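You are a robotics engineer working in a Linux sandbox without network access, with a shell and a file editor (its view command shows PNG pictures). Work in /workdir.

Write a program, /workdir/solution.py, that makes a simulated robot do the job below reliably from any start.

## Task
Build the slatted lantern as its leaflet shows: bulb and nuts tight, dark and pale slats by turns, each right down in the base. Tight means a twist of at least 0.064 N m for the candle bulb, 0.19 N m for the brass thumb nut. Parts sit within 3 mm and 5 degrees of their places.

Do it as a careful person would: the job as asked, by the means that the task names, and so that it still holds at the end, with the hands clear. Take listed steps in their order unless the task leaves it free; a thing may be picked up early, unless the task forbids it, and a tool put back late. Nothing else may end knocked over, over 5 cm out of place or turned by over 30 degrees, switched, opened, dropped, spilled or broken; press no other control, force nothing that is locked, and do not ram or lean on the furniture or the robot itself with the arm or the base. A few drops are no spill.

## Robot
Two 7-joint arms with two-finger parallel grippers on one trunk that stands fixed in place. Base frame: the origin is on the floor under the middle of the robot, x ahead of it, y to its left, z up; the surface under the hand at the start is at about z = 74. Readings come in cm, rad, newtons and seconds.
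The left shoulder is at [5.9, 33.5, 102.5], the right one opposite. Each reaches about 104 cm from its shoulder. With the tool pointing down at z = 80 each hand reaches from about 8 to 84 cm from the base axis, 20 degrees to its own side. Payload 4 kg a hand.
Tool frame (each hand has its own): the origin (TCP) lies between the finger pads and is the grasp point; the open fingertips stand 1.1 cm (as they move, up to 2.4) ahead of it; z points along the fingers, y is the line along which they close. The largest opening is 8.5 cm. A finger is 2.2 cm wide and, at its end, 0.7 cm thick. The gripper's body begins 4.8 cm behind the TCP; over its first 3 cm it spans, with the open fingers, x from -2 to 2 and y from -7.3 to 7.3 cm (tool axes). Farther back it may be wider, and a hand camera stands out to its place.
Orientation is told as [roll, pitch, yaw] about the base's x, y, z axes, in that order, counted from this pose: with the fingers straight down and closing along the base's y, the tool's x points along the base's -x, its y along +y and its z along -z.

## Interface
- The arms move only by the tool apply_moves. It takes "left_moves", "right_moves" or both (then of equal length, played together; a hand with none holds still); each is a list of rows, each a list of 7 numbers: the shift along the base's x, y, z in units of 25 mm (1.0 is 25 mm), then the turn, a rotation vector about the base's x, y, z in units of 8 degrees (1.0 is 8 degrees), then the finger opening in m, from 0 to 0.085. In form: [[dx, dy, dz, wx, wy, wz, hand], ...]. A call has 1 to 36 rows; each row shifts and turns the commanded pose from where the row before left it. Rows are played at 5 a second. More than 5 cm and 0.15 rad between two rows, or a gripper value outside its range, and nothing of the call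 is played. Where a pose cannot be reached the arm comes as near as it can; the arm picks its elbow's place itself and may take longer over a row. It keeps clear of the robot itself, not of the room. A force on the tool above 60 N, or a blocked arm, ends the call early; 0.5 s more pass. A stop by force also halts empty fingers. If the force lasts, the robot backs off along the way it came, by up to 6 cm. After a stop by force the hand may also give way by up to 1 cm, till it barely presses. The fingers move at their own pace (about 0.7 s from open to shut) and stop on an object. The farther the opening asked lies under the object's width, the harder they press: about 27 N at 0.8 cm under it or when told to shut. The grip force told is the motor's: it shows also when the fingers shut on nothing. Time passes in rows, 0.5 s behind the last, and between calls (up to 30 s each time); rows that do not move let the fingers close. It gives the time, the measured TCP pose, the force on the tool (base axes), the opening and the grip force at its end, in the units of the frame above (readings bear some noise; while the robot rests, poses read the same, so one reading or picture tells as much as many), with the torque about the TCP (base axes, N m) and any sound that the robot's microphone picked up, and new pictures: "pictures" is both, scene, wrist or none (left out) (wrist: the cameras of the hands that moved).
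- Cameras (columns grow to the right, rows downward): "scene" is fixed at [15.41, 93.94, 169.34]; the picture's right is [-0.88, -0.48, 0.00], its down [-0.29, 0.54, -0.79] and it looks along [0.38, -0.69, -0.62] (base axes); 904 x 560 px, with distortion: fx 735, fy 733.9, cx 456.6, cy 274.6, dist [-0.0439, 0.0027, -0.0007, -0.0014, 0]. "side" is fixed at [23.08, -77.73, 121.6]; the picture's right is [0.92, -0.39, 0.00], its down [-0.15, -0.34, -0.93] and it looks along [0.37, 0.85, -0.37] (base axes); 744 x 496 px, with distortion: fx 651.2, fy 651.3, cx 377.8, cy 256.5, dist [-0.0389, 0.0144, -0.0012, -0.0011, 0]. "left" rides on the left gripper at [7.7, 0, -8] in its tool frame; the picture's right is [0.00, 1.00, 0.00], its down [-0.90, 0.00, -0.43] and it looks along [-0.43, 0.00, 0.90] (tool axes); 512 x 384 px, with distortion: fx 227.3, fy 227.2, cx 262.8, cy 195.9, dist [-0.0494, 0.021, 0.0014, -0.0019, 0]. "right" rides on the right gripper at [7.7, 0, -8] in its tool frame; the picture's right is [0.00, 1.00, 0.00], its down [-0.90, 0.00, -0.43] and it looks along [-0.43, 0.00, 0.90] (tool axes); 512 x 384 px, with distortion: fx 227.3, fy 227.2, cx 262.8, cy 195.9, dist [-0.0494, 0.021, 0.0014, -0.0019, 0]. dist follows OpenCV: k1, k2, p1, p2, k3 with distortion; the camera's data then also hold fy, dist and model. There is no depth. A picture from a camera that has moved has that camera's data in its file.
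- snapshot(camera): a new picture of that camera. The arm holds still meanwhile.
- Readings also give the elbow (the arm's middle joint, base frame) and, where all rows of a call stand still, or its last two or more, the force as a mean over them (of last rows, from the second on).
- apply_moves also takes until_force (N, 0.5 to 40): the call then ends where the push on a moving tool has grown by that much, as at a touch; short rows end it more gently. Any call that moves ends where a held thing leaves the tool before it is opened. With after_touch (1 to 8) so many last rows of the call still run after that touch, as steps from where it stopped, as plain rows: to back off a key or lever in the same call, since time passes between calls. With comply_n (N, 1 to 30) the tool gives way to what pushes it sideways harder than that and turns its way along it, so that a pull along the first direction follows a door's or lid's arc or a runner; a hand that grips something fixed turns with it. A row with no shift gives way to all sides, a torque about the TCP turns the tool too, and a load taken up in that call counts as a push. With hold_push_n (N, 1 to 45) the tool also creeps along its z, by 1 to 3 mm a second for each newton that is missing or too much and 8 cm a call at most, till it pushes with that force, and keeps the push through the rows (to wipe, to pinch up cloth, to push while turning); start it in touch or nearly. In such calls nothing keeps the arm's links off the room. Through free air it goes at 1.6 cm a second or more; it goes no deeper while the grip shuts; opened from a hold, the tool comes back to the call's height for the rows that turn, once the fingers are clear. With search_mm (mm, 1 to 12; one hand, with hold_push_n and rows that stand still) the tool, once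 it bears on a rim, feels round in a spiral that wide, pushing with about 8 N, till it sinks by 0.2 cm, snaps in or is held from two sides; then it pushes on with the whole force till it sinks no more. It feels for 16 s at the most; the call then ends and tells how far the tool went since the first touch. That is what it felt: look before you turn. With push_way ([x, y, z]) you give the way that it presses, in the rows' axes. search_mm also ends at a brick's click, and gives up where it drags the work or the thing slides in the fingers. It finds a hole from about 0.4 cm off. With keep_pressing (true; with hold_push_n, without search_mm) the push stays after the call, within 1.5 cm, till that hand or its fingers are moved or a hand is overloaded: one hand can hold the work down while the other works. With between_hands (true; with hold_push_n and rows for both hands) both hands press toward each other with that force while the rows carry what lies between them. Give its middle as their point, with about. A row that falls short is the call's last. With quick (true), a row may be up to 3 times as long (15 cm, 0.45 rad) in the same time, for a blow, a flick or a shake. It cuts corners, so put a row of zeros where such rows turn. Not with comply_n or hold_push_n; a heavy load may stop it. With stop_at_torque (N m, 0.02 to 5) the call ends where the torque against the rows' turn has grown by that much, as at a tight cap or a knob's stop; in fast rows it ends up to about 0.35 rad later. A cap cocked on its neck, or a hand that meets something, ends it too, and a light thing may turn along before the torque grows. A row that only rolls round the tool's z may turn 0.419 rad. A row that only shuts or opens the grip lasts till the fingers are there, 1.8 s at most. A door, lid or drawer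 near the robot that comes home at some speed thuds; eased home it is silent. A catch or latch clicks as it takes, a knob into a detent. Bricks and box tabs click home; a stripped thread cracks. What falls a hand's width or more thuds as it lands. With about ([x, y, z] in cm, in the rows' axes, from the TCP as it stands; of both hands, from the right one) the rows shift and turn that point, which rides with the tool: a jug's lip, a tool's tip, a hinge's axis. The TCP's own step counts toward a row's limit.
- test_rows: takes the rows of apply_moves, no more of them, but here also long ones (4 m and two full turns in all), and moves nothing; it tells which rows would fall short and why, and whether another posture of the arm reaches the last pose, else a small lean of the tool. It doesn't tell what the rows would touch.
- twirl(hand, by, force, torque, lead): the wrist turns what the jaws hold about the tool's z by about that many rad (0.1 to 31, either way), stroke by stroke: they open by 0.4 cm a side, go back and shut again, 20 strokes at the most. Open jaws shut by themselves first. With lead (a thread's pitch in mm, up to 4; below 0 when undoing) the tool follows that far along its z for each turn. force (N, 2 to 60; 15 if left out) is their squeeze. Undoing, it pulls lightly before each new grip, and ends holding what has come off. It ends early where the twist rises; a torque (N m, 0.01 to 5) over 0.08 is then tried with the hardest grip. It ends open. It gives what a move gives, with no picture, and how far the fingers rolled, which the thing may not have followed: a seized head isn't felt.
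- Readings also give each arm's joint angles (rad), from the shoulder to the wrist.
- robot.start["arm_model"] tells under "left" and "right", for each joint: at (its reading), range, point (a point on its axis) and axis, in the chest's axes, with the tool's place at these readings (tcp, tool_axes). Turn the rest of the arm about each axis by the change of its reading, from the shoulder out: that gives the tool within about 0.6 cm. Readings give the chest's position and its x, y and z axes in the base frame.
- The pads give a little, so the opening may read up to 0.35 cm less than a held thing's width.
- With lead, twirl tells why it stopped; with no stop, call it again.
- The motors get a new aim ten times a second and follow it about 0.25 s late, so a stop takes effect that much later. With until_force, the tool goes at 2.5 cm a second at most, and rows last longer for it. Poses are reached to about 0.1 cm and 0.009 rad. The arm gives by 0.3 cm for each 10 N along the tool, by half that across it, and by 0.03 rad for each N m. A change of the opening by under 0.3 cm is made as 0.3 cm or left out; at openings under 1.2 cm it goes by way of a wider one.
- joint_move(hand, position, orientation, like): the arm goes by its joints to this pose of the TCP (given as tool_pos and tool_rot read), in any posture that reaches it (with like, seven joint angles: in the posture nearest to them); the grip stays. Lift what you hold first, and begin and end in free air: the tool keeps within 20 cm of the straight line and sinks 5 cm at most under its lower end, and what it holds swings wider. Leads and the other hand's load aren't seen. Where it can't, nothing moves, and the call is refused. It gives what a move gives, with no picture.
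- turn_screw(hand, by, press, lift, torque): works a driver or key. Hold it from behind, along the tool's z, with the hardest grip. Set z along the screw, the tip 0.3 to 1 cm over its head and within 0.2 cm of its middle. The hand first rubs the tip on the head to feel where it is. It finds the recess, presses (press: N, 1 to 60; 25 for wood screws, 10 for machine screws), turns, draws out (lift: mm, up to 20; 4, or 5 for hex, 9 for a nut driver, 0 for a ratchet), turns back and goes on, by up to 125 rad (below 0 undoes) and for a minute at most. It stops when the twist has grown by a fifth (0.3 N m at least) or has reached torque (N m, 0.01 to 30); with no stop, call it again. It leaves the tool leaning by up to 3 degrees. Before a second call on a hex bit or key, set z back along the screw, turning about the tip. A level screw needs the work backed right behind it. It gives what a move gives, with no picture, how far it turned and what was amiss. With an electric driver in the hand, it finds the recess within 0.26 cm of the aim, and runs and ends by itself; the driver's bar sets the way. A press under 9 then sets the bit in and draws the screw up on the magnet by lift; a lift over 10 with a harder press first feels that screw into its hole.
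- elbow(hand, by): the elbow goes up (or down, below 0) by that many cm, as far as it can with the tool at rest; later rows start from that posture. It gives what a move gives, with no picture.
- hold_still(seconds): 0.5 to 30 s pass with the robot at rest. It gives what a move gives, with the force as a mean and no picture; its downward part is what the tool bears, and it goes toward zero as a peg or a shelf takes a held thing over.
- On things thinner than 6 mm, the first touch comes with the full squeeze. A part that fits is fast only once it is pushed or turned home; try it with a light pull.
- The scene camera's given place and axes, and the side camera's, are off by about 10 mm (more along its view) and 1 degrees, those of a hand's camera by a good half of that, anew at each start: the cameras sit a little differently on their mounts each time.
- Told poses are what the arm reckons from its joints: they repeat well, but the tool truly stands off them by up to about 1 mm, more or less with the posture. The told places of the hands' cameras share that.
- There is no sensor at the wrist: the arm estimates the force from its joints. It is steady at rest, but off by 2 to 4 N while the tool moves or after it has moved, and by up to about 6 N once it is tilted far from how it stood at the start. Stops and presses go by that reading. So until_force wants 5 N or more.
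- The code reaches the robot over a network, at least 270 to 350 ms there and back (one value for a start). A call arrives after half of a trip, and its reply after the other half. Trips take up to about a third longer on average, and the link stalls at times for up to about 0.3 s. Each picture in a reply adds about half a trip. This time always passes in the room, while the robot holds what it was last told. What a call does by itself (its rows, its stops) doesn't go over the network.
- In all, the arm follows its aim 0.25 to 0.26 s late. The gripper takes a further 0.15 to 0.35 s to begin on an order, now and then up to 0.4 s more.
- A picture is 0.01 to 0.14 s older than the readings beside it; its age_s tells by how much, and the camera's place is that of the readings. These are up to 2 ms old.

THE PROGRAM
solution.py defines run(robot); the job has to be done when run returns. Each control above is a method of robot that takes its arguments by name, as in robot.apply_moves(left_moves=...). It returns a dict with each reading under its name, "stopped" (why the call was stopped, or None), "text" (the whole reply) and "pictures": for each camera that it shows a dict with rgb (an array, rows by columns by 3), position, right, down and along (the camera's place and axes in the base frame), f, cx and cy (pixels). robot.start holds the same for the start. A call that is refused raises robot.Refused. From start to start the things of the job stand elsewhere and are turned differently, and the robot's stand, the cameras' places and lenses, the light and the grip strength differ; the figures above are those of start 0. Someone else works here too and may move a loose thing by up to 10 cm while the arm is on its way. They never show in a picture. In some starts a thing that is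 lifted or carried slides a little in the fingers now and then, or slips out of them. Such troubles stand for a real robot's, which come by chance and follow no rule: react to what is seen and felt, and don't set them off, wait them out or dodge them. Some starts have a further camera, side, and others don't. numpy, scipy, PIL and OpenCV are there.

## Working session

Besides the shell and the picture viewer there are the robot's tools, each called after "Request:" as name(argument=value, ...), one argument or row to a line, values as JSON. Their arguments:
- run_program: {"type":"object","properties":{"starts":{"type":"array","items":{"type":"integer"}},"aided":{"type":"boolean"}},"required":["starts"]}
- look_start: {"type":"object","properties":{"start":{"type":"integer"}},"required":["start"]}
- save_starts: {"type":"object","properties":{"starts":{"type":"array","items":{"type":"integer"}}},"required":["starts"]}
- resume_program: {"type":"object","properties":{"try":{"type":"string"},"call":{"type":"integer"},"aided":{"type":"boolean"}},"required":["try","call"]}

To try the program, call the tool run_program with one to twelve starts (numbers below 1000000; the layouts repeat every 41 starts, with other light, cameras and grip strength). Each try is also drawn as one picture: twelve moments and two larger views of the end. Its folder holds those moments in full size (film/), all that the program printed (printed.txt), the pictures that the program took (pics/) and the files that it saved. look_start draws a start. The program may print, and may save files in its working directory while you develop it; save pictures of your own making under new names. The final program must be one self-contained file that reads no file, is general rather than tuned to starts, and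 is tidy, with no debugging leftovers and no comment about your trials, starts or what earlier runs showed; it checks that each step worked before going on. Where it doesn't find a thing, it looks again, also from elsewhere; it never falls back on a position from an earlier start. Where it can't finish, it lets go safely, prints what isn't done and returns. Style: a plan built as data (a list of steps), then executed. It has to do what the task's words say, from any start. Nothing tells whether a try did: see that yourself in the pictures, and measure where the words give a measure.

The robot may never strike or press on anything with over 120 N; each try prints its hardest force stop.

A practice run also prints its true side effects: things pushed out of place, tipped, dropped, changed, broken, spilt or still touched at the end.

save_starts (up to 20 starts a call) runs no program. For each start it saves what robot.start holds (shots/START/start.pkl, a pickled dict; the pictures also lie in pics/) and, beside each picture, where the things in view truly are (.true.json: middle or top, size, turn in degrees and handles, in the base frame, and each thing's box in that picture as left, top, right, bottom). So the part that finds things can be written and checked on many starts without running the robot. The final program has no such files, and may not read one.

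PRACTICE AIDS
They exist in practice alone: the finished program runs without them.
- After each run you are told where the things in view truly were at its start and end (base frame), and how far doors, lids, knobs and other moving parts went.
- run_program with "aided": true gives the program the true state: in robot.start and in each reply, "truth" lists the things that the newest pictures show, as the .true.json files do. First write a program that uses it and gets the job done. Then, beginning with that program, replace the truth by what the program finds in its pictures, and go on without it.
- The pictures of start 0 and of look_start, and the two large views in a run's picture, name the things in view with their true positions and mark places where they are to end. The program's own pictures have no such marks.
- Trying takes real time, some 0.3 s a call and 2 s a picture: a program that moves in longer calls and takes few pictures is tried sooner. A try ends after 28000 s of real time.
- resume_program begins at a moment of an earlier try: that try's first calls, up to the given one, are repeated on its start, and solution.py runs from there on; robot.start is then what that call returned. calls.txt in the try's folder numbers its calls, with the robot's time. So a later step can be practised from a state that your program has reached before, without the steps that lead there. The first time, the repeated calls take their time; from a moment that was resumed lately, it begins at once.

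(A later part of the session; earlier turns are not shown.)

```bash
cd /workdir/dev; cat src/e_view.py src/f_find.py
```

```text
# ----------------------------------------------------------------------------------------------
# Pictures, and fitting the known shapes to their edges
# ----------------------------------------------------------------------------------------------

TONE_MIX = np.array([[0.33, 0.34, 0.33], [0.9, -0.9, 0], [0.45, 0.45, -0.9]], np.float32)
SHADE_MIX = np.array([[0.33, 0.34, 0.33], [1, 0, -1], [-0.5, 1, -0.5]], np.float32)


class View:
    """A picture, the pose of its camera, and the solids that stood in front of it."""

    def __init__(self, picture, lens_error=np.eye(4), screens=()):
        self.rgb, self.screens = np.ascontiguousarray(picture["rgb"]), list(screens)
        self.focal = np.array([picture["f"], picture.get("fy", picture["f"])], float)
        self.centre = np.array([picture["cx"], picture["cy"]], float)
        self.distortion = np.array(picture.get("dist", np.zeros(5)), float)
        axes = np.column_stack([picture["right"], picture["down"], picture["along"]])
        self.told = pose(picture["position"], Rotation.from_matrix(axes).as_matrix())
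        self.place = self.told @ lens_error
        self.size = np.array(self.rgb.shape[1::-1])
        self.tones = cv2.GaussianBlur(self.rgb.astype(np.float32) @ TONE_MIX.T, (0, 0), 0.6)
        across, down = (cv2.Sobel(self.tones, -1, *order) / 8 for order in ((1, 0), (0, 1)))
        energy = (across ** 2 + down ** 2).sum(2)
        self.grain = 1.0 + math.sqrt(np.percentile(energy, 40))
        lean = np.dstack([(across ** 2 - down ** 2).sum(2), 2 * (across * down).sum(2)])
        self.edges = cv2.GaussianBlur(lean / (energy + (2.5 * self.grain) ** 2)[..., None], (0, 0), 0.7)
        self.white = np.full(3, 150.0)

    @property
    def eye(self):
        return self.place[:3, 3]

    def project(self, points):
        local = (points - self.eye) @ self.place[:3, :3]
        depth = np.maximum(local[..., 2], 1e-3)
        x, y = np.clip(local[..., 0] / depth, -2, 2), np.clip(local[..., 1] / depth, -2, 2)
        k1, k2, p1, p2, k3 = self.distortion
        r2 = x * x + y * y
        scale = 1 + r2 * (k1 + r2 * (k2 + r2 * k3)) * (r2 < 3) + 2 * (p1 * y + p2 * x)
        return np.stack([x * scale + p2 * r2, y * scale + p1 * r2], -1) * self.focal + self.centre

    def rays(self, pixels):
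        flat = cv2.undistortPoints(((pixels - self.centre) / self.focal).reshape(-1, 1, 2), np.eye(3), self.distortion)
        return unit(np.column_stack([flat[:, 0], np.ones(len(flat))]) @ self.place[:3, :3].T)

    def sees(self, points, solids=()):
        pixels = self.project(points)
        seen = ((pixels > 4) & (pixels < self.size - 5)).all(1)
        if not seen.any():
            return seen
        ways = unit(points - self.eye)
        middle = unit(ways[seen].mean(0))
        spread = math.acos(min((ways[seen] @ middle).min(), 1))
        for solid in [*self.screens, *solids]:
            to_solid = solid.place[:3, 3] - self.eye
            far, size = length(to_solid), length(solid.half)
            if far < size or math.acos(np.clip(to_solid @ middle / far, -1, 1)) < spread + math.asin(size / far):
                seen &= ~solid.blocks(self.eye, points)
        return seen

    @cached_property
    def clear(self):
        """1 where the picture is not taken up by the robot itself, else 0."""
        columns, rows = np.meshgrid(*(np.arange(2, n, 4.0) - 0.5 for n in self.size))
        points = self.eye + 100 * self.rays(np.dstack([columns, rows]))
        hidden = np.any([solid.blocks(self.eye, points, -0.15) for solid in self.screens] + [points[:, 0] * 0], 0)
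        return cv2.resize(1 - hidden.reshape(rows.shape).astype(np.float32), tuple(self.size))

    @lru_cache(200)
    def likeness(self, colour):
        """How well each pixel agrees with a colour, beside whether it counts."""
        shades = np.log((cv2.GaussianBlur(self.rgb.astype(np.float32), (0, 0), 0.8) + 8) / (self.white + 8)) @ SHADE_MIX.T
        low, high = np.transpose(colour)
        outside = np.maximum(np.maximum(low - shades, shades - high), 0) / (0.12, 0.035, 0.008)
        return np.dstack([np.exp(-(outside ** 2).sum(2)) * self.clear, self.clear]).astype(np.float32)


def sample(image, pixels):
    """An image's values at some pixels."""
    flat = pixels.reshape(-1, 2).astype(np.float32)
    grid = np.resize(flat, (len(flat) // 1000 + 1, 1000, 2))
    values = cv2.remap(image, grid, None, cv2.INTER_LINEAR, borderMode=cv2.BORDER_CONSTANT)
    return values.reshape(-1, *image.shape[2:])[:len(flat)].reshape(*pixels.shape[:-1], *image.shape[2:])


class Trace:
    """The edges of a thing that a view ought to show, as points in the thing's frame."""

    def __init__(self, kind, place, view, solids, pixels_apart=3.0):
        self.view = view
        eye = carry(inverse(place), view.eye)
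        spacing = pixels_apart * length(eye - kind.height / 2 * Z) / view.focal[0]
        pieces = []
        for piece in [*kind.solids, *kind.holes]:
            points, along, inward, contour = piece.outline(eye, spacing)
            hole = piece.half[2] == 0
            keep = contour if hole else np.ones(len(points), bool)
            for other in kind.solids:
                if other is not piece:
                    keep = keep & ~other.blocks(eye, points) & (hole | (other.distance(points) > 0.01))
            foreshortened = np.linalg.norm(np.cross(along, unit(points - eye)), axis=1)
            darker = contour & (kind.colour in (BLACK, DARK) or hole and kind is not COLLAR)
            pieces.append(np.column_stack([points, along, inward, np.where(contour, 1, 0.3) * foreshortened, darker])[keep])
        pieces = np.vstack(pieces)
        self.whole = pieces[:, 9].sum()
        pieces = pieces[view.sees(carry(place, pieces[:, :3]), solids)]
        self.points, self.along, self.inward = pieces[:, :3], pieces[:, 3:6], pieces[:, 6:9]
        self.weight, self.darker = pieces[:, 9], pieces[:, 10] > 0

    def laid(self, place):
        """The edge points in the room and in the picture, and the edges' outward normals in the picture."""
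        points = carry(place, self.points)
        pixels, ahead, inside = self.view.project(points + 0.01 * np.stack([0 * points, self.along, self.inward]) @ place[:3, :3].T)
        normals = unit(ahead - pixels)[:, ::-1] * (1, -1)
        return points, pixels, normals * np.where(((inside - pixels) * normals).sum(1) > 0, -1, 1)[:, None]

    def match(self, pixels, normals, reach):
        """How far the nearest fitting edge lies along each normal, and how sure that is."""
        steps = np.arange(-reach - 1, reach + 1.01, 0.5)
        beside = normals[:, None, None, ::-1] * (1, -1) * np.array([-1.2, 0, 1.2])[:, None]
        tones = sample(self.view.tones, pixels[:, None, None] + steps[:, None, None] * normals[:, None, None] + beside).mean(2)
        slope = tones[:, 2:] - tones[:, :-2]
        strength = np.linalg.norm(slope, axis=2) * np.where(self.darker[:, None] & (slope[..., 0] < 0), 0.25, 1)
        before, here, after = strength[:, :-2], strength[:, 1:-1], strength[:, 2:]
        appeal = np.sqrt(here) * ((here >= before) & (here > after)) * np.exp(-0.7 * (steps[2:-2] / reach) ** 2)
        pick = np.arange(len(pixels)), appeal.argmax(1)
        before, here, after = before[pick], here[pick], after[pick]
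        offset = steps[2:-2][pick[1]] + 0.25 * np.clip((after - before) / np.maximum(2 * here - before - after, 1e-6), -1, 1)
        return offset, (appeal[pick] > 0) * here ** 4 / (here ** 4 + (2 * self.view.grain) ** 4)


def traces(kind, place, views, solids, pixels_apart=3.0):
    middle = carry(place, [kind.height / 2 * Z])
    near = [view for view in views if (np.abs(view.project(middle) - view.size / 2) < view.size * 0.9).all()]
    return [t for t in (Trace(kind, place, view, solids, pixels_apart) for view in near) if len(t.points) >= 4]


def scan(kind, place, shifts, views, solids):
    """How well the pictures' edges agree with a thing at each of some shifts from a pose."""
    total, weight = np.zeros(len(shifts)), 6.0
    for trace in traces(kind, place, views, solids, 5.0):
        some = slice(None, None, len(trace.points) // 50 + 1)
        points, _, normals = (values[some] for values in trace.laid(place))
        wanted = np.column_stack([normals[:, 0] ** 2 - normals[:, 1] ** 2, 2 * normals[:, 0] * normals[:, 1]])
        found = sample(trace.view.edges, trace.view.project(points + shifts[:, None]))
        total += np.maximum((found * wanted).sum(2), -0.2) @ trace.weight[some]
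        weight += trace.weight[some].sum()
    return total / weight


@dataclass(eq=False)
class Body:
    """A thing to be fitted. The slack is how far it may shift and turn in the pivot's frame."""
    kind: Kind
    place: np.ndarray
    views: list
    solids: list                            # what may hide it
    slack: tuple = (1e-3,) * 3 + (1e-5,) * 3
    pivot: np.ndarray = None
    agreement: float = 0.0                  # the share of the expected edges that is there
    seen: float = 0.0                       # how many whole outlines the pictures ought to show

    def merit(self):
        share = colour_share(self.kind, self.place, self.views, self.solids)
        return self.agreement * min(1, self.seen + 0.4) * min(1, 0.5 + share)


def fit(bodies, rigs=(), reaches=(3, 2, 1.5, 1.5)):
    """Moves things, and the cameras of each rig alike, till the things' edges lie on the pictures'.

    A rig is a pair of views and their slack. Tells how each rig's cameras were moved, in their own frames."""
    found = [(n, trace) for n, body in enumerate(bodies) for trace in traces(body.kind, body.place, body.views, body.solids)]
    pivots = [pose(carry(b.place, b.kind.height / 2 * Z)) if b.pivot is None else b.pivot for b in bodies]
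    prior = np.diag(1 / np.square(np.concatenate([b.slack for b in bodies] + [slack for _, slack in rigs])))
    change, moves = np.zeros(len(prior)), [np.eye(4)] * (len(bodies) + len(rigs))
    first = {thing: thing.place for thing in [*bodies, *(view for views, _ in rigs for view in views)]}

    def levers(frame, points, pull):
        pull = pull @ frame[:3, :3]
        return np.hstack([pull, np.cross(carry(inverse(frame), points), pull)])

    for reach in reaches if found else ():
        slopes, offsets, weights, owners = [], [], [], []
        for n, trace in found:
            points, pixels, normals = trace.laid(bodies[n].place)
            offset, sure = trace.match(pixels, normals, reach)
            pull = ((trace.view.project(points + 0.01 * np.eye(3)[:, None]) - pixels) * normals).sum(2).T / 0.01
            slope = np.zeros((len(points), len(moves), 6))
            slope[:, n] = levers(shifted(pivots[n], pivots[n][:3, :3] @ moves[n][:3, 3]), points, pull)
            for m, (views, _) in enumerate(rigs, len(bodies)):
                slope[:, m] = -levers(trace.view.place, points, pull) * (trace.view in views)
            for column, values in zip((slopes, offsets, weights, owners),
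                                      (slope.reshape(len(points), -1), offset, sure * trace.weight, np.full(len(points), n))):
                column.append(values)
        slopes, offsets, weights, owners = (np.concatenate(column) for column in (slopes, offsets, weights, owners))
        step = np.zeros(len(change))
        for scale in np.array([1, 0.6, 0.4, 0.35]) * reach:
            trust = weights / (1 + ((offsets - slopes @ step) / scale) ** 2) ** 2
            step = np.linalg.solve(slopes.T @ (slopes * trust[:, None]) + prior, slopes.T @ (trust * offsets) - prior @ change)
        change = change + step
        moves = [pose(c[:3], turn(c[3:])) for c in change.reshape(-1, 6)]
        hits = weights * np.exp(-((offsets - slopes @ step) / 0.9) ** 2)
        for n, body in enumerate(bodies):
            body.place = pivots[n] @ moves[n] @ inverse(pivots[n]) @ first[body]
            body.agreement = hits[owners == n].sum() / (sum(t.weight.sum() for m, t in found if m == n) + 3)
            body.seen = sum(t.weight.sum() / t.whole for m, t in found if m == n)
        for (views, _), move in zip(rigs, moves[len(bodies):]):
            for view in views:
                view.place = first[view] @ move
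    return moves[len(bodies):]


def colour_share(kind, place, views, solids):
    """The share of a thing's visible body that has its colour."""
    points = carry(place, kind.core())
    votes = sum(view.sees(points, solids) @ sample(view.likeness(kind.colour), view.project(points)) for view in views)
    return votes[0] / (votes[1] + 0.5)


def calibrate(views):
    """The error of a hand camera's mount that makes the features of its pictures meet in the room."""
    sift, features, pairs = cv2.SIFT_create(1500, contrastThreshold=0.02), [], []
    for view in views:
        grey = cv2.resize(cv2.cvtColor(view.rgb, cv2.COLOR_RGB2GRAY), None, fx=1.5, fy=1.5, interpolation=cv2.INTER_CUBIC)
        keys, looks = sift.detectAndCompute(grey, None)
        pixels = (np.array([key.pt for key in keys]).reshape(-1, 2) + 0.25) / 1.5 - 0.5
        features.append((view.rays(pixels) @ view.place[:3, :3], looks))

    def misses(error, pairs):
        mount, result = pose(error[:3], turn(error[3:])), []
        for a, b, ways_a, ways_b in pairs:
            a, b = a.told @ mount, b.told @ mount
            plane = unit(np.cross(b[:3, 3] - a[:3, 3], ways_a @ a[:3, :3].T))
            result.append((plane * (ways_b @ b[:3, :3].T)).sum(1) * views[0].focal[0])
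        return np.concatenate(result)

    for (a, (ways_a, looks_a)), (b, (ways_b, looks_b)) in combinations(zip(views, features), 2):
        matches = np.array([(m.queryIdx, m.trainIdx) for m, second in cv2.BFMatcher().knnMatch(looks_a, looks_b, k=2)
                            if m.distance < 0.75 * second.distance]).reshape(-1, 2)
        if len(matches) >= 8 and length(a.eye - b.eye) > 3:
            ways_a, ways_b = ways_a[matches[:, 0]], ways_b[matches[:, 1]]
            good = (np.linalg.norm(ways_a - ways_b, axis=1) > 0.02) & (np.abs(misses(np.zeros(6), [(a, b, ways_a, ways_b)])) < 12)
            pairs.append((a, b, ways_a[good], ways_b[good]))
    if sum(len(pair[2]) for pair in pairs) < 60:
        raise Trouble("the pictures have too little in common to calibrate a hand camera")
    error, usual = np.zeros(6), np.array([0.6, 0.6, 0.6, 0.012, 0.012, 0.012])
    for scale in (2, 0.6, 0.3):
        error = least_squares(lambda e: np.append(misses(e, pairs), 0.15 * e / usual), error, loss="cauchy", f_scale=scale, x_scale=usual).x
    return pose(error[:3], turn(error[3:]))


# ----------------------------------------------------------------------------------------------
# Finding things: the pictures vote for a colour over the table, and the edges decide
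# ----------------------------------------------------------------------------------------------

WORK_AREA = ((43.0, 90.0), (-60.0, 60.0))


def mat_colour(views, floor):
    """The mat is the bluest thing on the table."""
    points = np.array(list(product(*(np.arange(*span) for span in WORK_AREA), [floor])))
    colours = np.vstack([sample(view.rgb, view.project(points))[view.sees(points)] for view in views]) + 1.0
    colours = colours[colours.sum(1) > np.percentile(colours.sum(1), 20)]
    warmth = colours[:, 0] / colours[:, 2]
    return np.median(colours[warmth < np.percentile(warmth, 30)], 0)


class Votes:
    """The share of some views that show a colour, on level grids over an area."""

    def __init__(self, views, area=WORK_AREA, cell=0.4):
        self.views, self.cell = views, cell
        self.grid = np.stack(np.meshgrid(*(np.arange(*span, cell) for span in area), indexing="ij"), -1)

    @lru_cache(200)
    def layer(self, colour, level):
        points = np.dstack([self.grid, np.full(self.grid.shape[:2], level * self.cell)])
        votes = sum(sample(view.likeness(colour), view.project(points)) for view in self.views)
        return votes[..., 0] / (votes[..., 1] + 0.3)

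    @lru_cache(200)
    def contrast(self, colour, level, size):
        layer = self.layer(colour, level)
        return layer - 0.6 * cv2.GaussianBlur(layer, (0, 0), size / self.cell)

    def score(self, kind, place):
        """The vote for a thing that is moved from a pose near the origin to each point of the grid."""
        size = max(1.5, min(np.ptp(kind.skin(), axis=0)))
        steps = np.round(carry(place, kind.core()) / self.cell).astype(int)
        pad, (rows, columns) = np.abs(steps[:, :2]).max(), self.grid.shape[:2]
        layers = {k: np.pad(self.contrast(kind.colour, k, size), pad, "edge") for k in set(steps[:, 2])}
        return sum(layers[k][pad + i:pad + i + rows, pad + j:pad + j + columns] for i, j, k in steps) / len(steps)


def resting_poses(kind, floor, tilts):
    """The poses in which a thing may rest on the floor with its middle over the origin."""
    for lean in tilts:
        axes = turn(lean * DEG * X)
        middle = axes @ kind.core().mean(0)
        skin = kind.skin() @ axes.T - middle
        period = 2 * math.pi / (kind.spins if lean % 180 == 0 else 1)
        count = 1 if period < 0.5 else math.ceil(period * np.linalg.norm(skin[:, :2], axis=1).max() / (0.8 if lean % 90 == 0 else 1.2))
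        for yaw in np.arange(count) * period / count:
            yield pose((0, 0, floor - skin[:, 2].min()), turn(yaw * Z)) @ pose(-middle, axes)


def collides(kind, place, bench, others):
    """Whether a thing at a pose would reach well into the mat, the base or other things."""
    solids = [solid for part in others for solid in part.solids()]
    if bench.mat is not None:
        solids += [bench.mat, BASE.solids[0].at(bench.lantern)]
    points = carry(place, kind.skin())
    return bool(solids) and (np.min([solid.distance(points) for solid in solids], 0) < -0.3).mean() > 0.1 or any(
        length(part.middle() - carry(place, kind.height / 2 * Z)) < 1.5 for part in others)


def judge(kind, place, views, solids, slack=(0.5, 0.5, 0.5, 0.08, 0.08, 0.08)):
    """Fits a thing, and tells the merit of the fit with its pose."""
    found = fit(kind, place, views, solids, slack)
    return found.agreement * min(1, found.seen + 0.4) * min(1, 0.5 + colour_share(kind, found.place, views, solids)), found.place


def settle(kind, guesses, shifts, views, solids):
    """The fits that grow out of the most promising of some rough poses."""
    rough = []
    for place in guesses:
        scores = scan(kind, place, shifts, views, solids)
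        rough.append((scores.max(), shifted(place, shifts[scores.argmax()])))
    rough.sort(key=lambda item: -item[0])
    return [judge(kind, place, views, solids) for score, place in rough[:5] if score > 0.7 * rough[0][0]]


def find(kind, count, votes, bench, tilts):
    """Up to so many things of a kind that the bench does not know yet."""
    solids, found = bench.things(), []
    others = bench.parts + (bench.fixtures if kind in (RACK, HOLDER) else [])
    places = list(resting_poses(kind, bench.floor, tilts))
    heights = np.arange(-MAT_THICKNESS - 0.2, kind.raised + 0.1, 0.3)
    shifts = np.array(list(product(*[np.arange(-0.75, 0.8, 0.25)] * 2, heights)))
    scores = np.array([np.maximum(*(votes.score(kind, shifted(place, z * Z)) for z in (-MAT_THICKNESS, kind.raised / 2)))
                       for place in places])
    best, tries = scores.max(0), 0
    peaks = np.argwhere((best == ndimage.maximum_filter(best, 7)) & (best > 0.05))
    for i, j in sorted(peaks, key=lambda peak: -best[tuple(peak)])[:40]:
        near = np.s_[max(i - 2, 0):i + 3, max(j - 2, 0):j + 3]
        local = scores[(slice(None), *near)].reshape(len(places), -1)
        spots = votes.grid[near].reshape(-1, 2)[local.argmax(1)]
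        guesses = [shifted(places[k], (*spots[k], 0)) for k in np.argsort(-local.max(1)) if local[k].max() > 0.7 * best[i, j]]
        guesses = [place for place in guesses[:{BRASS: 45, WOOD: 6}.get(kind.colour, 14)] if not collides(kind, place, bench, others)]
        if guesses:
            fits = [f for f in settle(kind, guesses, shifts, votes.views, solids) if not collides(kind, f[1], bench, others)]
            found += sorted(fits, key=lambda item: -item[0])[:1]
            tries += 1
        kept = []
        for merit, place in sorted(found, key=lambda item: -item[0]):
            if not collides(kind, place, bench, kept):
                kept.append(Part(kind, place, merit=merit))
        if tries >= 2 * count + 4 or sum(part.merit > 0.6 for part in kept) >= count:
            break
    return kept if found else []


def find_mat(views, floor):
    votes = Votes(views, cell=0.25)
    labels, _ = ndimage.label(ndimage.binary_opening(votes.layer(MAT, floor / votes.cell) > 0.45, iterations=3))
    sizes = np.bincount(labels.ravel())
    sizes[0] = 0
    middle, size, angle = cv2.minAreaRect(votes.grid[sizes[labels] > 0.15 * sizes.max()].astype(np.float32))
    if abs(wrap(angle, 180)) > 45:
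        size = size[::-1]
    return Solid("box", pose((*middle, floor - MAT_THICKNESS / 2), turn(wrap(angle, 90) * DEG * Z)), np.array([*size, MAT_THICKNESS]) / 2)
```

```bash
cd /workdir/dev; for f in mk.sh lg truthbench.py exp_common.py e4.py e8.py e9.py off.py t8.py t13.py t14.py t15.py; do echo "=== $f"; cat $f; done
```

```text
=== mk.sh
#!/bin/bash
# mk.sh files... : src + files -> solution.py
cd /workdir/dev; cat src/[a-z]_*.py "$@" > ../solution.py
=== lg
#!/bin/bash
cat /workdir/runs/$1/log.txt | sed 's/the commanded pose \(now lies\|is now\).*//; s/\(left\|right\) joints allow[^|]*//; s/the force on the tool changed by as much as was asked/TOUCH/; s/ (left hand)//; s/ (right hand)//; s/  */ /g' | cut -c1-230
=== truthbench.py
KINDS={k.name:k for k in (COLLAR,BULB,SHADE,SLEEVE,FRAME,DARK_SLAT,PALE_SLAT)}
def truth_bench(things,nuts=()):
    dy=[t for t in things if t['name']=='top frame'][0]['centre'][1]-33
    b=Bench(75.2,pose((67,1+dy,77.6)),box((51,84),(-42+dy,44+dy),(74.2,75.2)))
    b.surroundings=[box((47,110),(-44.5+dy,46.5+dy),(60,74.2)),
        box((53.8,58.2),(-39+dy,-19+dy),(75,78.3)),box((62.8,67.2),(-39+dy,-19+dy),(75,78.3)),box((59.5,63.5),(-15.5+dy,-11.5+dy),(75,77)),
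        bar((87,1+dy,73.5),(102,1+dy,101),1,21)]
    for t in things:
        k=KINDS[t['name']]; c=np.array(t['centre'])
        R=turn(t['yaw']*DEG*Z)
        if t['tilt']>5: R=turn(t['yaw']*DEG*Z)@turn(t['tilt']*DEG*Y)
        b.parts.append(Part(k,pose(c-R[:,2]*k.height/2,R)))
    for n in nuts: b.parts.append(Part(NUT,pose(n)))
    return b
=== exp_common.py
import time, pickle
np.set_printoptions(precision=2,suppress=True,linewidth=200)
def desc(T):
    s,y=swing_and_yaw(T[:3,:3]); return f'{T[:3,3].round(2)} yaw {y/DEG:.0f} lean {length(s)/DEG:.0f}'
def say(a,tag=''):
    d,an=gap_between(a.tool,a.aim)
    print(f"{tag:12s} {a.side[0]} t={a.reply['time']} {desc(a.tool)} err {d:.2f} {an/DEG:.2f} f {a.force} tq {a.torque} op {a.opening} sq {a.squeeze} q {a.joints[[2,3,5,6]]} {a.reply['stopped'] or ''}",flush=True)
def extra(rep):
    return ' | '.join(l for l in rep['text'].split('\n') if not l.startswith(('left_','right_','time','chest')))
def travel(arm,other,bench,goal):
    path=route(arm,goal,bench.solids(arm.held.part if arm.held else None)+other.solids(),bench.ceiling())
    if path is None: raise Trouble('no route')
    r=arm.follow(path)
    if r: print('travel:',r,extra(arm.reply))
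def park_pose(arm,bench):
    return pose((40,arm.sign*42,104),facing(arm.sign*20*DEG,10*DEG))
def watch_pose(arm,bench):
    c=bench.lantern[:3,3]
    return pose(c+(-17,arm.sign*21,24),facing(-arm.sign*40*DEG+ (0),15*DEG))
def pick(tr,other,bench):
    arm=tr.arm;k=tr.held.part.kind
    col=column(arm,tr.pick,draw_out(k),rise_needed(tr.pick,bench.ceiling(),tr.held))
    arm.grip=pick_opening(k)
    travel(arm,other,bench,col[-1]); arm.follow(col[::-1][1:-2]); arm.robot.snapshot(camera=arm.side)
    arm.nudge(tr.pick,1.0); say(arm,'at pick')
    arm.set_grip(k.width-0.9); say(arm,'gripped'); arm.held=tr.held
    arm.follow(col[1:]); say(arm,'lifted')
def put(tr,other,bench,straight,release=True):
    arm=tr.arm;k=tr.held.part.kind
    col=column(arm,tr.put,straight,rise_needed(tr.put,bench.ceiling(),tr.held))
    hover=shifted(tr.put,straight*Z)
    travel(arm,other,bench,col[-1]); arm.follow([p for p in col[::-1] if p[2,3]>=hover[2,3]-1e-6]); say(arm,'hover')
    arm.robot.snapshot(camera=arm.side)
    for off in [(0,0),(.1,0),(-.1,0),(0,.1),(0,-.1),(.15,.15),(-.15,.15),(-.15,-.15),(.15,-.15)]:
        arm.nudge(shifted(hover,(*off,0)))
        arm.nudge(shifted(tr.put,(*off,-0.4)),0.5,until_force=6); say(arm,f'down {off}'); print('   ',extra(arm.reply))
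        if arm.tool[2,3]<tr.put[2,3]+(1.2 if k is BULB else 0.4): break
    tr.held.part.place=arm.tool@tr.held.offset; tr.held.part.fitted=True
    if release:
        arm.set_grip(k.width+0.9); arm.held=None; arm.robot.snapshot(camera=arm.side)
        col=column(arm,arm.aim,3,rise_needed(arm.aim,bench.ceiling()))
        arm.follow(col[1:]); say(arm,'left')
def truth_of(arm,name):
    print('   truth',[(t['centre'],t['yaw'],t['tilt']) for t in arm.robot.snapshot(camera=arm.side)['truth'] if t['name']==name])
def log():
    import sys; sys.stdout=open('log.txt','w',buffering=1)
def save(b,name):
    pickle.dump((b.lantern,b.fixtures and None,[(p.kind.name,p.place,p.fitted) for p in b.parts]),open(name,'wb'))
def restore(name):
    lan,_,parts=pickle.load(open(name,'rb'))
    b=truth_bench([dict(name='top frame',centre=(72.5,lan[1,3]+32,76.9),yaw=0,tilt=0)])
    KINDS[NUT.name]=NUT
    b.parts=[Part(KINDS[n],p,f) for n,p,f in parts]; return b
def search(arm,mm=4,n=10,rows=2):
    arm.follow([],rest=rows,hold_push_n=n,search_mm=mm,push_way=[0,0,-1]); arm.aim=arm.tool.copy(); say(arm,'search'); print('   ',extra(arm.reply))
def put2(tr,other,bench,straight,off=(0,0),tol=0.4,release=True):
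    arm=tr.arm;k=tr.held.part.kind
    col=column(arm,tr.put,straight,rise_needed(tr.put,bench.ceiling(),tr.held))
    hover=shifted(tr.put,(*off,straight))
    travel(arm,other,bench,col[-1]); arm.follow([p for p in col[::-1] if p[2,3]>=hover[2,3]-1e-6]); say(arm,'hover')
    arm.nudge(hover,pictures='wrist'); say(arm,'aligned'); print('   miss',arm.tool[:3,3]-hover[:3,3])
    for n in range(4):
        arm.follow(line(arm.aim,shifted(arm.aim,(tr.put[2,3]-0.4-arm.aim[2,3])*Z),0.5),until_force=6); say(arm,'down'); print('    above',arm.tool[2,3]-tr.put[2,3])
        if arm.tool[2,3]<tr.put[2,3]+tol: break
        arm.robot.snapshot(camera=arm.side)
        search(arm)
        arm.robot.snapshot(camera=arm.side)
    else: raise Trouble('blocked')
    tr.held.part.place=arm.tool@tr.held.offset; tr.held.part.fitted=True
    if release:
        arm.set_grip(k.width+0.9); arm.held=None; arm.robot.snapshot(camera=arm.side)
        col=column(arm,arm.aim,3,rise_needed(arm.aim,bench.ceiling()))
        arm.follow(col[1:]); say(arm,'left')
def look(arm,other=None):
    pic=arm.robot.snapshot(camera=arm.side)['pictures'][arm.side]
    return View(pic,arm.lens_error,[s.at(arm.tool) for s,_ in hand_solids(round(arm.opening,1))[:14]]+(other.solids() if other else []))
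def anchor(view,b,without=None):
    "fit the view to the lantern"
    fr=[p for p in b.parts if p.kind is FRAME and p.fitted]
    kind,place,sol=(FRAME,fr[0].place,[s for s in b.solids(fr[0]) ]) if fr else (BASE,b.lantern,b.fixtures[2:]+[s for p in b.parts for s in p.solids()])
    sol=[s for p in b.parts if p not in fr and p is not without for s in p.solids()]
    f=fit(kind,place,[view],sol,(.15,.15,.15,.004,.004,.004),view.place)
    C=place@inverse(f.place); view.place=C@view.place; view.screens=[s.at(C) for s in view.screens]
    print('    anchor',carry(C,place[:3,3])-place[:3,3],turn_vector(C[:3,:3])/DEG,'%.2f %.2f'%(f.agreement,f.seen))
    return C
def inhand(arm,b,other=None):
    h=arm.held; k=h.part.kind; h.part.place=arm.tool@h.offset
    v=look(arm); C=anchor(v,b,h.part); tool=C@arm.tool; V=[v]
    if other: w=look(other,arm); anchor(w,b,h.part); V.append(w)
    f=fit(k,tool@h.offset,V,b.solids(h.part),(.3,.12,.3,.01,.06,.02),tool)
    d=inverse(tool)@f.place@inverse(h.offset)
    print('    inhand',d[:3,3],turn_vector(d[:3,:3])/DEG,'%.2f %.2f'%(f.agreement,f.seen),'foot',f.place[:3,3],'tilt',f.place[:2,2]/DEG)
    h.offset=inverse(arm.tool)@f.place; return f.place
def align(arm,b,target,other=None,n=3):
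    for i in range(n):
        pl=inhand(arm,b,other); k=arm.held.part.kind
        R=turn_between(pl[:3,2],target[:3,2]) if k.spins>4 else target[:3,:3]@pl[:3,:3].T
        if k is NUT: R=np.eye(3)
        print('    miss',pl[:3,3]-target[:3,3],turn_vector(R)/DEG)
        if abs(pl[:2,3]-target[:2,3]).max()<0.065 and length(turn_vector(R))<0.6*DEG: break
        goal=pose(target[:3,3],R@pl[:3,:3])@inverse(arm.held.offset)
        arm.nudge(goal)
def roll(arm,by,sink=0,per=0.3,**opts):
    n=math.ceil(abs(by)/per)
    rows=[[0,0,-sink/2.5/n,0,0,by/n/(8*DEG),arm.grip/100]]*n
    arm.read(arm.robot.apply_moves(**{arm.side+'_moves':rows},**opts)); arm.aim=arm.tool.copy()
def still(arm,tag):
    arm.read(arm.robot.hold_still(seconds=0.6)); say(arm,tag)
def setup4(robot):
    L,R=arms=[Arm(robot,'left'),Arm(robot,'right')]
    for a in arms: a.lens_error=np.load(f'/workdir/dev/d4_{a.side}.npy'); a.grip=a.opening
    return L,R
=== e4.py
SURVEY = [((56, 44, 109), 0, (0, -20)), ((66, 30, 107), 75, (15, -12)), ((63, 38, 108), 150, (20, 0)),
          ((63, 15, 108), 180, (25, 0)), ((66, 6, 107), 100, (20, -25)), ((60, 2, 108), 30, (12, -10)),
          ((56, 24, 109), -25, (-8, 0))]
def survey_pose(arm, position, yaw, lean):
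    swing = turn(DEG * np.cross((lean[0], arm.sign * lean[1], 0), Z))
    return arm.within_reach(pose(np.multiply(position, (1, arm.sign, 1)), swing @ facing(arm.sign * yaw * DEG, 0)))
def both(robot, paths, **opts):
    rows={a:a.rows(p) for a,p in paths.items()}
    n=max(len(r) for r in rows.values())
    rows={a:r+[[0.0]*6+[a.grip/100]]*(n-len(r)) for a,r in rows.items()}
    for k in range(0,n,36):
        rep=robot.apply_moves(**{f'{a.side}_moves':r[k:k+36] for a,r in rows.items()},**(opts if k+36>=n else {}))
    for a,p in paths.items(): a.read(rep); a.aim=p[-1]
    return rep
def run(robot):
    log()
    L,R=arms=[Arm(robot,'left'),Arm(robot,'right')]
    t0=time.time(); say(L);say(R)
    for l,r in zip(SURVEY,SURVEY[::-1]):
        both(robot,{L:L.sweep(L.aim,survey_pose(L,*l)),R:R.sweep(R.aim,survey_pose(R,*r))},pictures='wrist')
        say(L);say(R)
    print('end',time.time()-t0)
=== e8.py
def run(robot):
    log()
    L,R=arms=setup4(robot); a=L
    a.grip=3.2
    say(a,'begin')
    roll(a,3.6,per=0.4); say(a,'back')
    for i in range(6):
        a.read(robot.twirl(hand='left',by=6.3,force=20,torque=0.25,lead=1.0)); a.aim=a.tool.copy(); say(a,'twirl'); print(extra(a.reply))
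        robot.snapshot(camera='left')
        if a.reply['stopped'] or 'twist' in a.reply['text']: break
    a.grip=3.2
    if a.joints[6]>1: roll(a,a.joints[6]-0.0,per=0.4)
    still(a,'open')
    a.set_grip(2.3); still(a,'shut')
    for i in range(8):
        roll(a,-0.1); say(a,'step'); print(extra(a.reply))
    still(a,'held'); a.set_grip(3.2); still(a,'open'); robot.snapshot(camera='left')
    a.set_grip(1.5); still(a,'shut hard')
    for i in range(8):
        roll(a,-0.1); say(a,'step'); print(extra(a.reply))
    still(a,'held'); a.set_grip(3.2); still(a,'open'); robot.snapshot(camera='left')
=== e9.py
def inhand2(arm,b,other):
    h=arm.held; k=h.part.kind; h.part.place=arm.tool@h.offset
    v=look(arm); w=look(other,arm); C=anchor(w,b,h.part)
    f0=fit(k,arm.tool@h.offset,[w],b.solids(h.part),(.3,.15,.3,.01,.04,.02),arm.tool,reaches=(5,3,2,1.5))
    f1=fit(k,arm.tool@h.offset,[v],b.solids(h.part),(.3,.15,.3,.01,.04,.02),arm.tool,reaches=(5,3,2,1.5))
    f=fit(k,arm.tool@h.offset,[v,w],b.solids(h.part),(.3,.15,.3,.01,.04,.02),arm.tool,reaches=(5,3,2,1.5))
    for n,g in (('other',f0),('own',f1),('both',f)):
        d=inverse(arm.tool)@g.place@inverse(h.offset)
        print('    inhand',n,d[:3,3],turn_vector(d[:3,:3])/DEG,'%.2f %.2f'%(g.agreement,g.seen),'foot',g.place[:3,3],'tilt',g.place[:2,2]/DEG)
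    h.offset=inverse(arm.tool)@f.place; return f.place
def run(robot):
    log(); t0=time.time()
    L,R=arms=setup4(robot); oth={L:R,R:L}
    b=restore('/workdir/runs/009_start4/state.pkl')
    w=pose(b.lantern[:3,3]+(-11,21,27),facing(-62*DEG+2*math.pi,35*DEG)); print(L.strain(w),L.wrist_joints(w))
    travel(L,R,b,w); say(L,'watch')
    v=look(L); anchor(v,b)
    fr=[p for p in b.parts if p.kind is FRAME][0]
    fr.place=b.lantern@pose((-0.08,0,13),turn(-0.6*DEG*Z))
    for k,sg in((DARK_SLAT,-1),(PALE_SLAT,1)):
      for q in QUARTERS:
        local=pose(axes=q)@pose((5.8,sg*1.9,-1.5),QUARTERS[1]); pl=b.lantern@local
        print('==',k.name,pl[:3,3],'real',round(time.time()-t0))
        tr=best_transfer([R],b,b.loose(k),[pl],16.1)
        if tr is None: print('none'); continue
        a=R; pick(tr,L,b)
        pl=tr.put@tr.held.offset
        mouth=carry(fr.place,local[:3,3]*(1,1,0)+(0,0,1)); ax=unit(mouth-carry(b.lantern,local[:3,3]*(1,1,0)))
        seat=pose(pl[:3,3]-1.5*(ax-Z),turn_between(Z,ax)@pl[:3,:3])
        col=column(a,tr.put,16.1,rise_needed(tr.put,b.ceiling(),tr.held))
        travel(a,L,b,col[-1]); hover=shifted(seat,16.1*ax); a.follow([hover@inverse(tr.held.offset)]); say(a,'hover')
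        for i in range(3):
            p=inhand2(a,b,L); d,an=gap_between(p,hover); print('    miss',p[:3,3]-hover[:3,3],turn_vector(p[:3,:3]@hover[:3,:3].T)/DEG)
            if abs(p[:2,3]-hover[:2,3]).max()<0.07 and angle_between(p[:3,2],ax)<0.4*DEG: break
            R_=hover[:3,:3]@p[:3,:3].T; sw=turn_vector(R_); R_=turn(sw*(np.abs(sw)>0.33*DEG))
            a.nudge(pose(hover[:3,3],R_@p[:3,:3])@inverse(a.held.offset))
        for n in range(4):
            goal=seat[:3,3]-0.3*ax-(a.tool@a.held.offset)[:3,3]
            a.follow(line(a.aim,shifted(a.aim,goal),0.5),until_force=6); say(a,'down'); foot=(a.tool@a.held.offset)[:3,3]; print('    foot above',foot-seat[:3,3])
            if foot[2]-seat[2,3]<0.4: break
            inhand2(a,b,L); search(a,mm=3)
        inhand2(a,b,L)
        a.set_grip(1.4); a.held=None; tr.held.part.place=seat; tr.held.part.fitted=True
        col=column(a,a.aim,3,rise_needed(a.aim,b.ceiling())); a.follow(col[1:]); say(a,'left')
        w=look(L,a); anchor(w,b); g=fit(k,seat,[w],b.solids(tr.held.part),(.1,.1,.5,.005,.005,.01)); print('    rests',g.place[:3,3]-seat[:3,3],'%.2f %.2f'%(g.agreement,g.seen))
    travel(R,L,b,park_pose(R,b)); save(b,'state.pkl'); print('real',round(time.time()-t0))
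=== off.py
import pickle,sys,json,glob,time,os
for f in sorted(glob.glob('/workdir/dev/src/[a-z]_*.py')): exec(compile(open(f).read(),f,'exec'))
exec(open('/workdir/dev/truthbench.py').read())
from PIL import Image, ImageDraw
np.set_printoptions(precision=2,suppress=True,linewidth=200)
def things(s):
    th={}
    for f in glob.glob(f'/workdir/shots/{s%41}/pics/*.true.json'):
        for t in json.load(open(f))['things']: th[(t['name'],tuple(t['centre']))]=t
    return list(th.values())
def loadview(f,lens=np.eye(4),opening=8.5):
    f=f.replace('.png',''); d=json.load(open(f+'.json')); d['rgb']=np.array(Image.open(f+'.png').convert('RGB'))
    v=View(d,lens); v.name=f; v.opening=opening; rescreen(v); return v
def rescreen(v):
    tool=v.told@inverse(CAMERA_MOUNT); v.screens=[s.at(tool) for s,_ in hand_solids(v.opening)[:14]]
def survey(run):
    out=[];L={}
    for side in ('left','right'):
        V=[loadview(f) for f in sorted(glob.glob(f'/workdir/runs/{run}/pics/*_{side}.png'))[1:8]]
        c=f'/workdir/dev/cache/{run}_{side}.npy'
        if os.path.exists(c): e=np.load(c); e=e if e.ndim==2 else pose(e[:3],turn(e[3:]))
        else: e=calibrate(V); np.save(c,e)
        for v in V: v.place=v.told@e
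        for v in V: v.side=side
        out+=V;L[side]=e
    return out,L
def overlay(view,items,zoom=4,pad=12,solids=(),size=None):
    P=[]
    for kind,place in items:
        t=Trace(kind,place,view,solids)
        if len(t.points): P.append(t.laid(place)[1])
    if not P: return None
    P=np.vstack(P); lo=np.floor(P.min(0)-pad).astype(int); hi=np.ceil(P.max(0)+pad).astype(int)
    if size: zoom=size/(hi-lo).max()
    im=Image.fromarray(view.rgb).crop((*lo,*hi)); im=im.resize((int(im.width*zoom),int(im.height*zoom)),Image.BICUBIC); d=ImageDraw.Draw(im)
    for p in (P-lo+0.5)*zoom: d.rectangle([p[0]-.6,p[1]-.6,p[0]+.6,p[1]+.6],fill=(255,0,0))
    return im
def sheet(ims,out,cols):
    ims=[i for i in ims if i is not None]
    w=max(i.width for i in ims);h=max(i.height for i in ims)
    W=Image.new('RGB',(cols*w,((len(ims)+cols-1)//cols)*h))
    for k,i in enumerate(ims):W.paste(i,((k%cols)*w,(k//cols)*h))
    W.save('/workdir/v/'+out)
def desc(T):
    s,y=swing_and_yaw(T[:3,:3]); return f'{T[:3,3].round(1)} yaw {y/DEG:.0f} lean {length(s)/DEG:.0f}'
RUNS=[f'006_start{s}' for s in (0,6,19,22)]+[f'013_start{s}' for s in (42,43,48,51,52,54,62,66,74,76,80,81)]
def truth_of_run(run):
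    return things(int(run.split('start')[1]))
T81=[('brass collar',(51.7,32.1,75.9),0,0),('opal shade',(67.2,20.1,80.7),0,0),('candle bulb',(65.7,-14.3,77.0),71,98)]
_things=things
def things(s):
    if s%41!=40: return _things(s)
    return [t for t in _things(4) if t['name'] not in [n for n,*_ in T81]]+[dict(name=n,centre=list(c),yaw=y,tilt=t) for n,c,y,t in T81]
def survey2(run):
    V,L=survey(run)
    for W in (V[:7],V[7:]):
        m=mat_colour(W,75)
        for v in W: v.white=m
    return V,L

def vec(T): return np.r_[T[:3,3],turn_vector(T[:3,:3])/DEG]
=== t8.py
from off import *
import types
def fake(s):
    st=pickle.load(open(f'/workdir/shots/{s}/start.pkl','rb')); r=types.SimpleNamespace(start=st); return [Arm(r,'left'),Arm(r,'right')]
if __name__=='__main__':
  for s in range(40):
    th=things(s); dy=[t for t in th if t['name']=='top frame'][0]['centre'][1]-33
    a=fake(s); print(s,round(dy),a[0].shoulder,a[1].shoulder,np.array(a[0].links), 'side' in a[0].robot.start['pictures'])
=== t13.py
from off import *
for run in [r for r in RUNS if r.split('start')[1] in sys.argv[1:]]:
    V,L=survey2(run); tb=truth_bench(truth_of_run(run)); print(run,end=' '); T0=time.time()
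    b=Bench(); votes=Votes(V)
    for k,n in ((BASE,1),(FRAME,1),(RACK,2),(HOLDER,1),(SLEEVE,4),(SHADE,1),(DARK_SLAT,4),(PALE_SLAT,4),(COLLAR,1),(BULB,1),(NUT,4)):
        t0=time.time(); F=find(k,n,votes,b,k.tilts if k in (COLLAR,BULB,NUT) else (0,)); print(f' {k.name[-6:]} {time.time()-t0:.0f}s',end=':')
        for i,q in enumerate(F[:n+1]):
            mid=q.middle(); T=[q.middle() for q in tb.parts if q.kind is k]+([tb.lantern[:3,3]] if k is BASE else [])
            e=min([mid-t for t in T],key=length) if T else None
            print('|' if i==n else '',f'{q.merit*100:.0f}',f'e{length(e)*10:.1f}' if e is not None and length(e)<1 else ','.join(f'{v:.1f}' for v in mid-(0,tb.lantern[1,3]-1,0)) if i<n else '',f't{tilt(q.place)/DEG:.0f}' if tilt(q.place)>2.5*DEG else '',end=';')
        if k in (HOLDER,PALE_SLAT,NUT): print()
        if k is BASE:
            b.lantern=F[0].place; b.floor=b.lantern[2,3]-BASE_HEIGHT; b.mat=find_mat(V,b.floor); lo,hi=b.mat.extent(); print(lo[:2],hi[:2],end='')
            votes=Votes(V,((lo[0]-6,hi[0]),(lo[1]-4,hi[1]+4)))
        else: (b.fixtures if k in (RACK,HOLDER) else b.parts).extend(F[:n])
    pickle.dump([(p.kind.name,p.place) for p in b.parts+b.fixtures+[Part(BASE,b.lantern)]],open(f'cache/{run}.pkl','wb'))
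=== t14.py
from off import *
V,L=survey('013_start43'); ims=[]
PADS=Kind('pads',0,[s for s,_ in hand_solids(8.5)[:12:6]],WOOD)
for v in (V[0],V[2],V[3]):
    tool=v.told@inverse(CAMERA_MOUNT); v.screens=[]
    t=Trace(PADS,tool,v,[]); P=t.laid(tool)[1]
    row=[]
    for x0 in (110,325):
        im=Image.fromarray(v.rgb).crop((x0,210,x0+90,310)).point(lambda p:255*(p/255)**.6).resize((450,500),Image.BICUBIC); d=ImageDraw.Draw(im)
        for p in (P-(x0,210)+.5)*5: d.rectangle([p[0]-.6,p[1]-.6,p[0]+.6,p[1]+.6],fill=(255,0,0))
        ims.append(im)
sheet([ims[i] for i in (0,2,4,1,3,5)],'a.png',3); print(L, fingertip(8.5))
d=json.load(open(V[0].name+'.json')); print(d)
=== t15.py
from t8 import *
M=[]
for s in range(0,40,3):
    for a in fake(s):
        v=View(a.robot.start['pictures'][a.side]); M.append(vec(inverse(CAMERA_MOUNT)@inverse(a.tool)@v.told))
np.set_printoptions(precision=3); M=np.array(M); print(M.mean(0),M.std(0)); m=M.mean(0); T=CAMERA_MOUNT@pose(m[:3],turn(m[3:]*DEG)); print(T, math.atan2(T[0,2],T[2,2]))
```

View /workdir/start0/pics/000_scene.png

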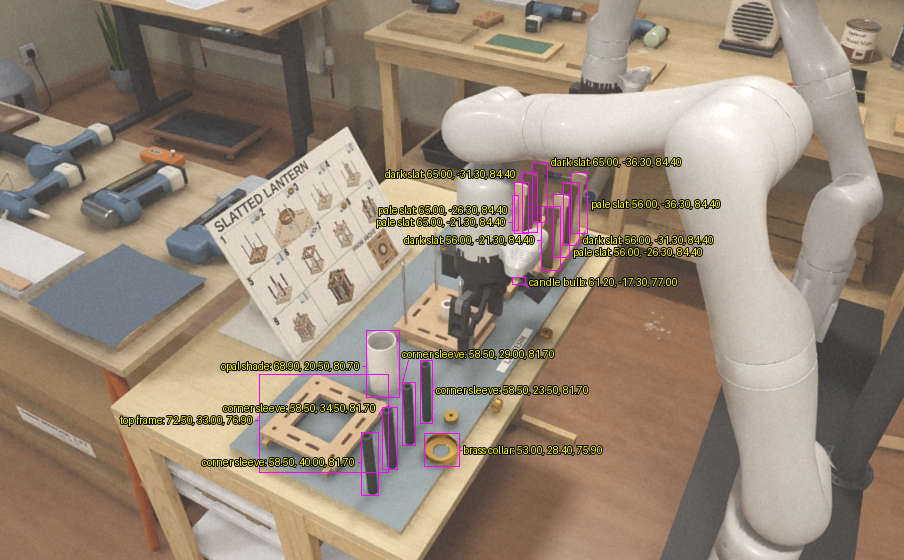

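```bash
cd /workdir; ls runs runs/013_start42 runs/013_start42/pics; cat runs/013_start42/log.txt | head -30; ls shots/0 shots/0/pics; ls v | head -50
```

```text
runs:
003_start4
004_start4
005_start4
006_start0
006_start19
006_start2
006_start22
006_start6
006_start9
007_start4
008_start4
009_start4
009_start6
010_start4
011_start4
012_start4
013_start42
013_start43
013_start48
013_start51
013_start52
013_start54
013_start62
013_start66
013_start74
013_start76
013_start80
013_start81

runs/013_start42:
calls.txt
film
film.png
log.txt
pics
printed.txt
solution.py

runs/013_start42/pics:
000_left.json
000_left.png
000_right.json
000_right.png
000_scene.json
000_scene.png
000_side.json
000_side.png
001_left.json
001_left.png
001_right.json
001_right.png
002_left.json
002_left.png
002_right.json
002_right.png
004_left.json
004_left.png
004_right.json
004_right.png
005_left.json
005_left.png
005_right.json
005_right.png
007_left.json
007_left.png
007_right.json
007_right.png
008_left.json
008_left.png
008_right.json
008_right.png
010_left.json
010_left.png
010_right.json
010_right.png
             l t=0.0 [ 43.45  14.98 105.5 ] yaw 0 lean 0 err 0.00 0.00 f [0. 0. 0.] tq [0. 0. 0.] op 8.53 sq 0.1 q [-0.73  1.51  1.38  2.47] 
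             r t=0.0 [ 48.64 -24.29 101.81] yaw 0 lean 0 err 0.00 0.00 f [0. 0. 0.] tq [0. 0. 0.] op 8.53 sq 0.1 q [-1.18  1.53  1.39  2.44] 
             l t=3.1 [ 56.02  43.87 109.06] yaw 0 lean 20 err 0.14 0.28 f [-2.1 -1.1  1. ] tq [ 0.05 -0.27  0.04] op 8.53 sq 0.1 q [-1.16  0.95  1.72  3.06] 
             r t=3.1 [ 55.94 -23.99 108.98] yaw 25 lean 8 err 0.06 0.14 f [-0.1  0.9  0.3] tq [-0.07 -0.07 -0.07] op 8.53 sq 0.1 q [-1.16  0.87  1.92  2.98] 
             l t=7.4 [ 65.94  29.96 107.02] yaw 75 lean 19 err 0.07 0.29 f [-0.8 -1.7 -0.3] tq [ 0.1  -0.28 -0.09] op 8.53 sq 0.1 q [-0.77  1.12  1.24  1.62] 
             r t=7.4 [ 59.95  -2.   107.97] yaw -30 lean 16 err 0.06 0.14 f [ 0.5 -0.6  1.2] tq [ 0.06  0.07 -0.01] op 8.53 sq 0.0 q [-0.95  0.99  1.4   1.77] 
             l t=10.8 [ 63.01  38.06 107.95] yaw 150 lean 20 err 0.08 0.31 f [-1.6 -2.   0.9] tq [ 0.18 -0.28 -0.02] op 8.53 sq 0.0 q [-0.41  1.33  1.09  0.48] 
             r t=10.8 [ 66.04  -5.9  106.99] yaw -100 lean 32 err 0.11 0.28 f [ 0.4 -1.4  1.2] tq [-0.02  0.04 -0.12] op 8.53 sq 0.0 q [-0.84  1.21  0.94  0.84] 
             l t=14.7 [ 63.    15.06 107.95] yaw 180 lean 25 err 0.08 0.28 f [-2.1 -0.7  1.9] tq [-0.02 -0.2  -0.05] op 8.53 sq 0.1 q [-0.29  1.32  1.04 -0.57] 
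             r t=14.7 [ 63.12 -14.89 108.  ] yaw -180 lean 25 err 0.16 0.18 f [0.8 0.7 0.8] tq [-0.04  0.26 -0.03] op 8.53 sq 0.3 q [-0.3   1.32  1.03 -0.57] 
             l t=18.8 [ 65.94   6.15 107.01] yaw 100 lean 32 err 0.16 0.18 f [-2.1 -1.8  0.1] tq [-0.02 -0.25  0.2 ] op 8.53 sq 0.0 q [-0.82  1.22  0.93  0.85] 
             r t=18.8 [ 63.09 -37.94 108.05] yaw -150 lean 20 err 0.12 0.18 f [0.6 0.2 1.5] tq [-0.03  0.24 -0.05] op 8.53 sq 0.0 q [-0.46  1.32  1.1   0.47] 
             l t=22.2 [ 59.87   2.13 107.87] yaw 30 lean 16 err 0.23 0.21 f [ 0.4 -1.6  0.1] tq [ 0.14 -0.07 -0.13] op 8.53 sq 0.2 q [-0.93  1.    1.38  1.78] 
             r t=22.2 [ 66.06 -29.91 106.96] yaw -75 lean 19 err 0.12 0.29 f [ 0.9 -0.6  1.2] tq [-0.05  0.08  0.09] op 8.53 sq 0.0 q [-0.79  1.12  1.24  1.62] 
             l t=25.8 [ 55.89  24.19 108.97] yaw -25 lean 8 err 0.22 0.16 f [-2.2 -2.1  1.5] tq [ 0.31 -0.26 -0.26] op 8.53 sq 0.1 q [-1.14  0.88  1.91  3.  ] 
             r t=25.8 [ 56.12 -43.89 109.09] yaw 0 lean 20 err 0.19 0.23 f [1.6 0.6 1.5] tq [0.09 0.29 0.  ] op 8.53 sq 0.1 q [-1.18  0.95  1.73  3.06] 
end 25.08486580848694
shots/0:
pics
start.pkl

shots/0/pics:
000_left.json
000_left.png
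000_left.true.json
000_right.json
000_right.png
000_right.true.json
000_scene.json
000_scene.png
000_scene.true.json
000_side.json
000_side.png
000_side.true.json
a.png
b.png
side0.png
side12.png
side24.png
side36.png
```

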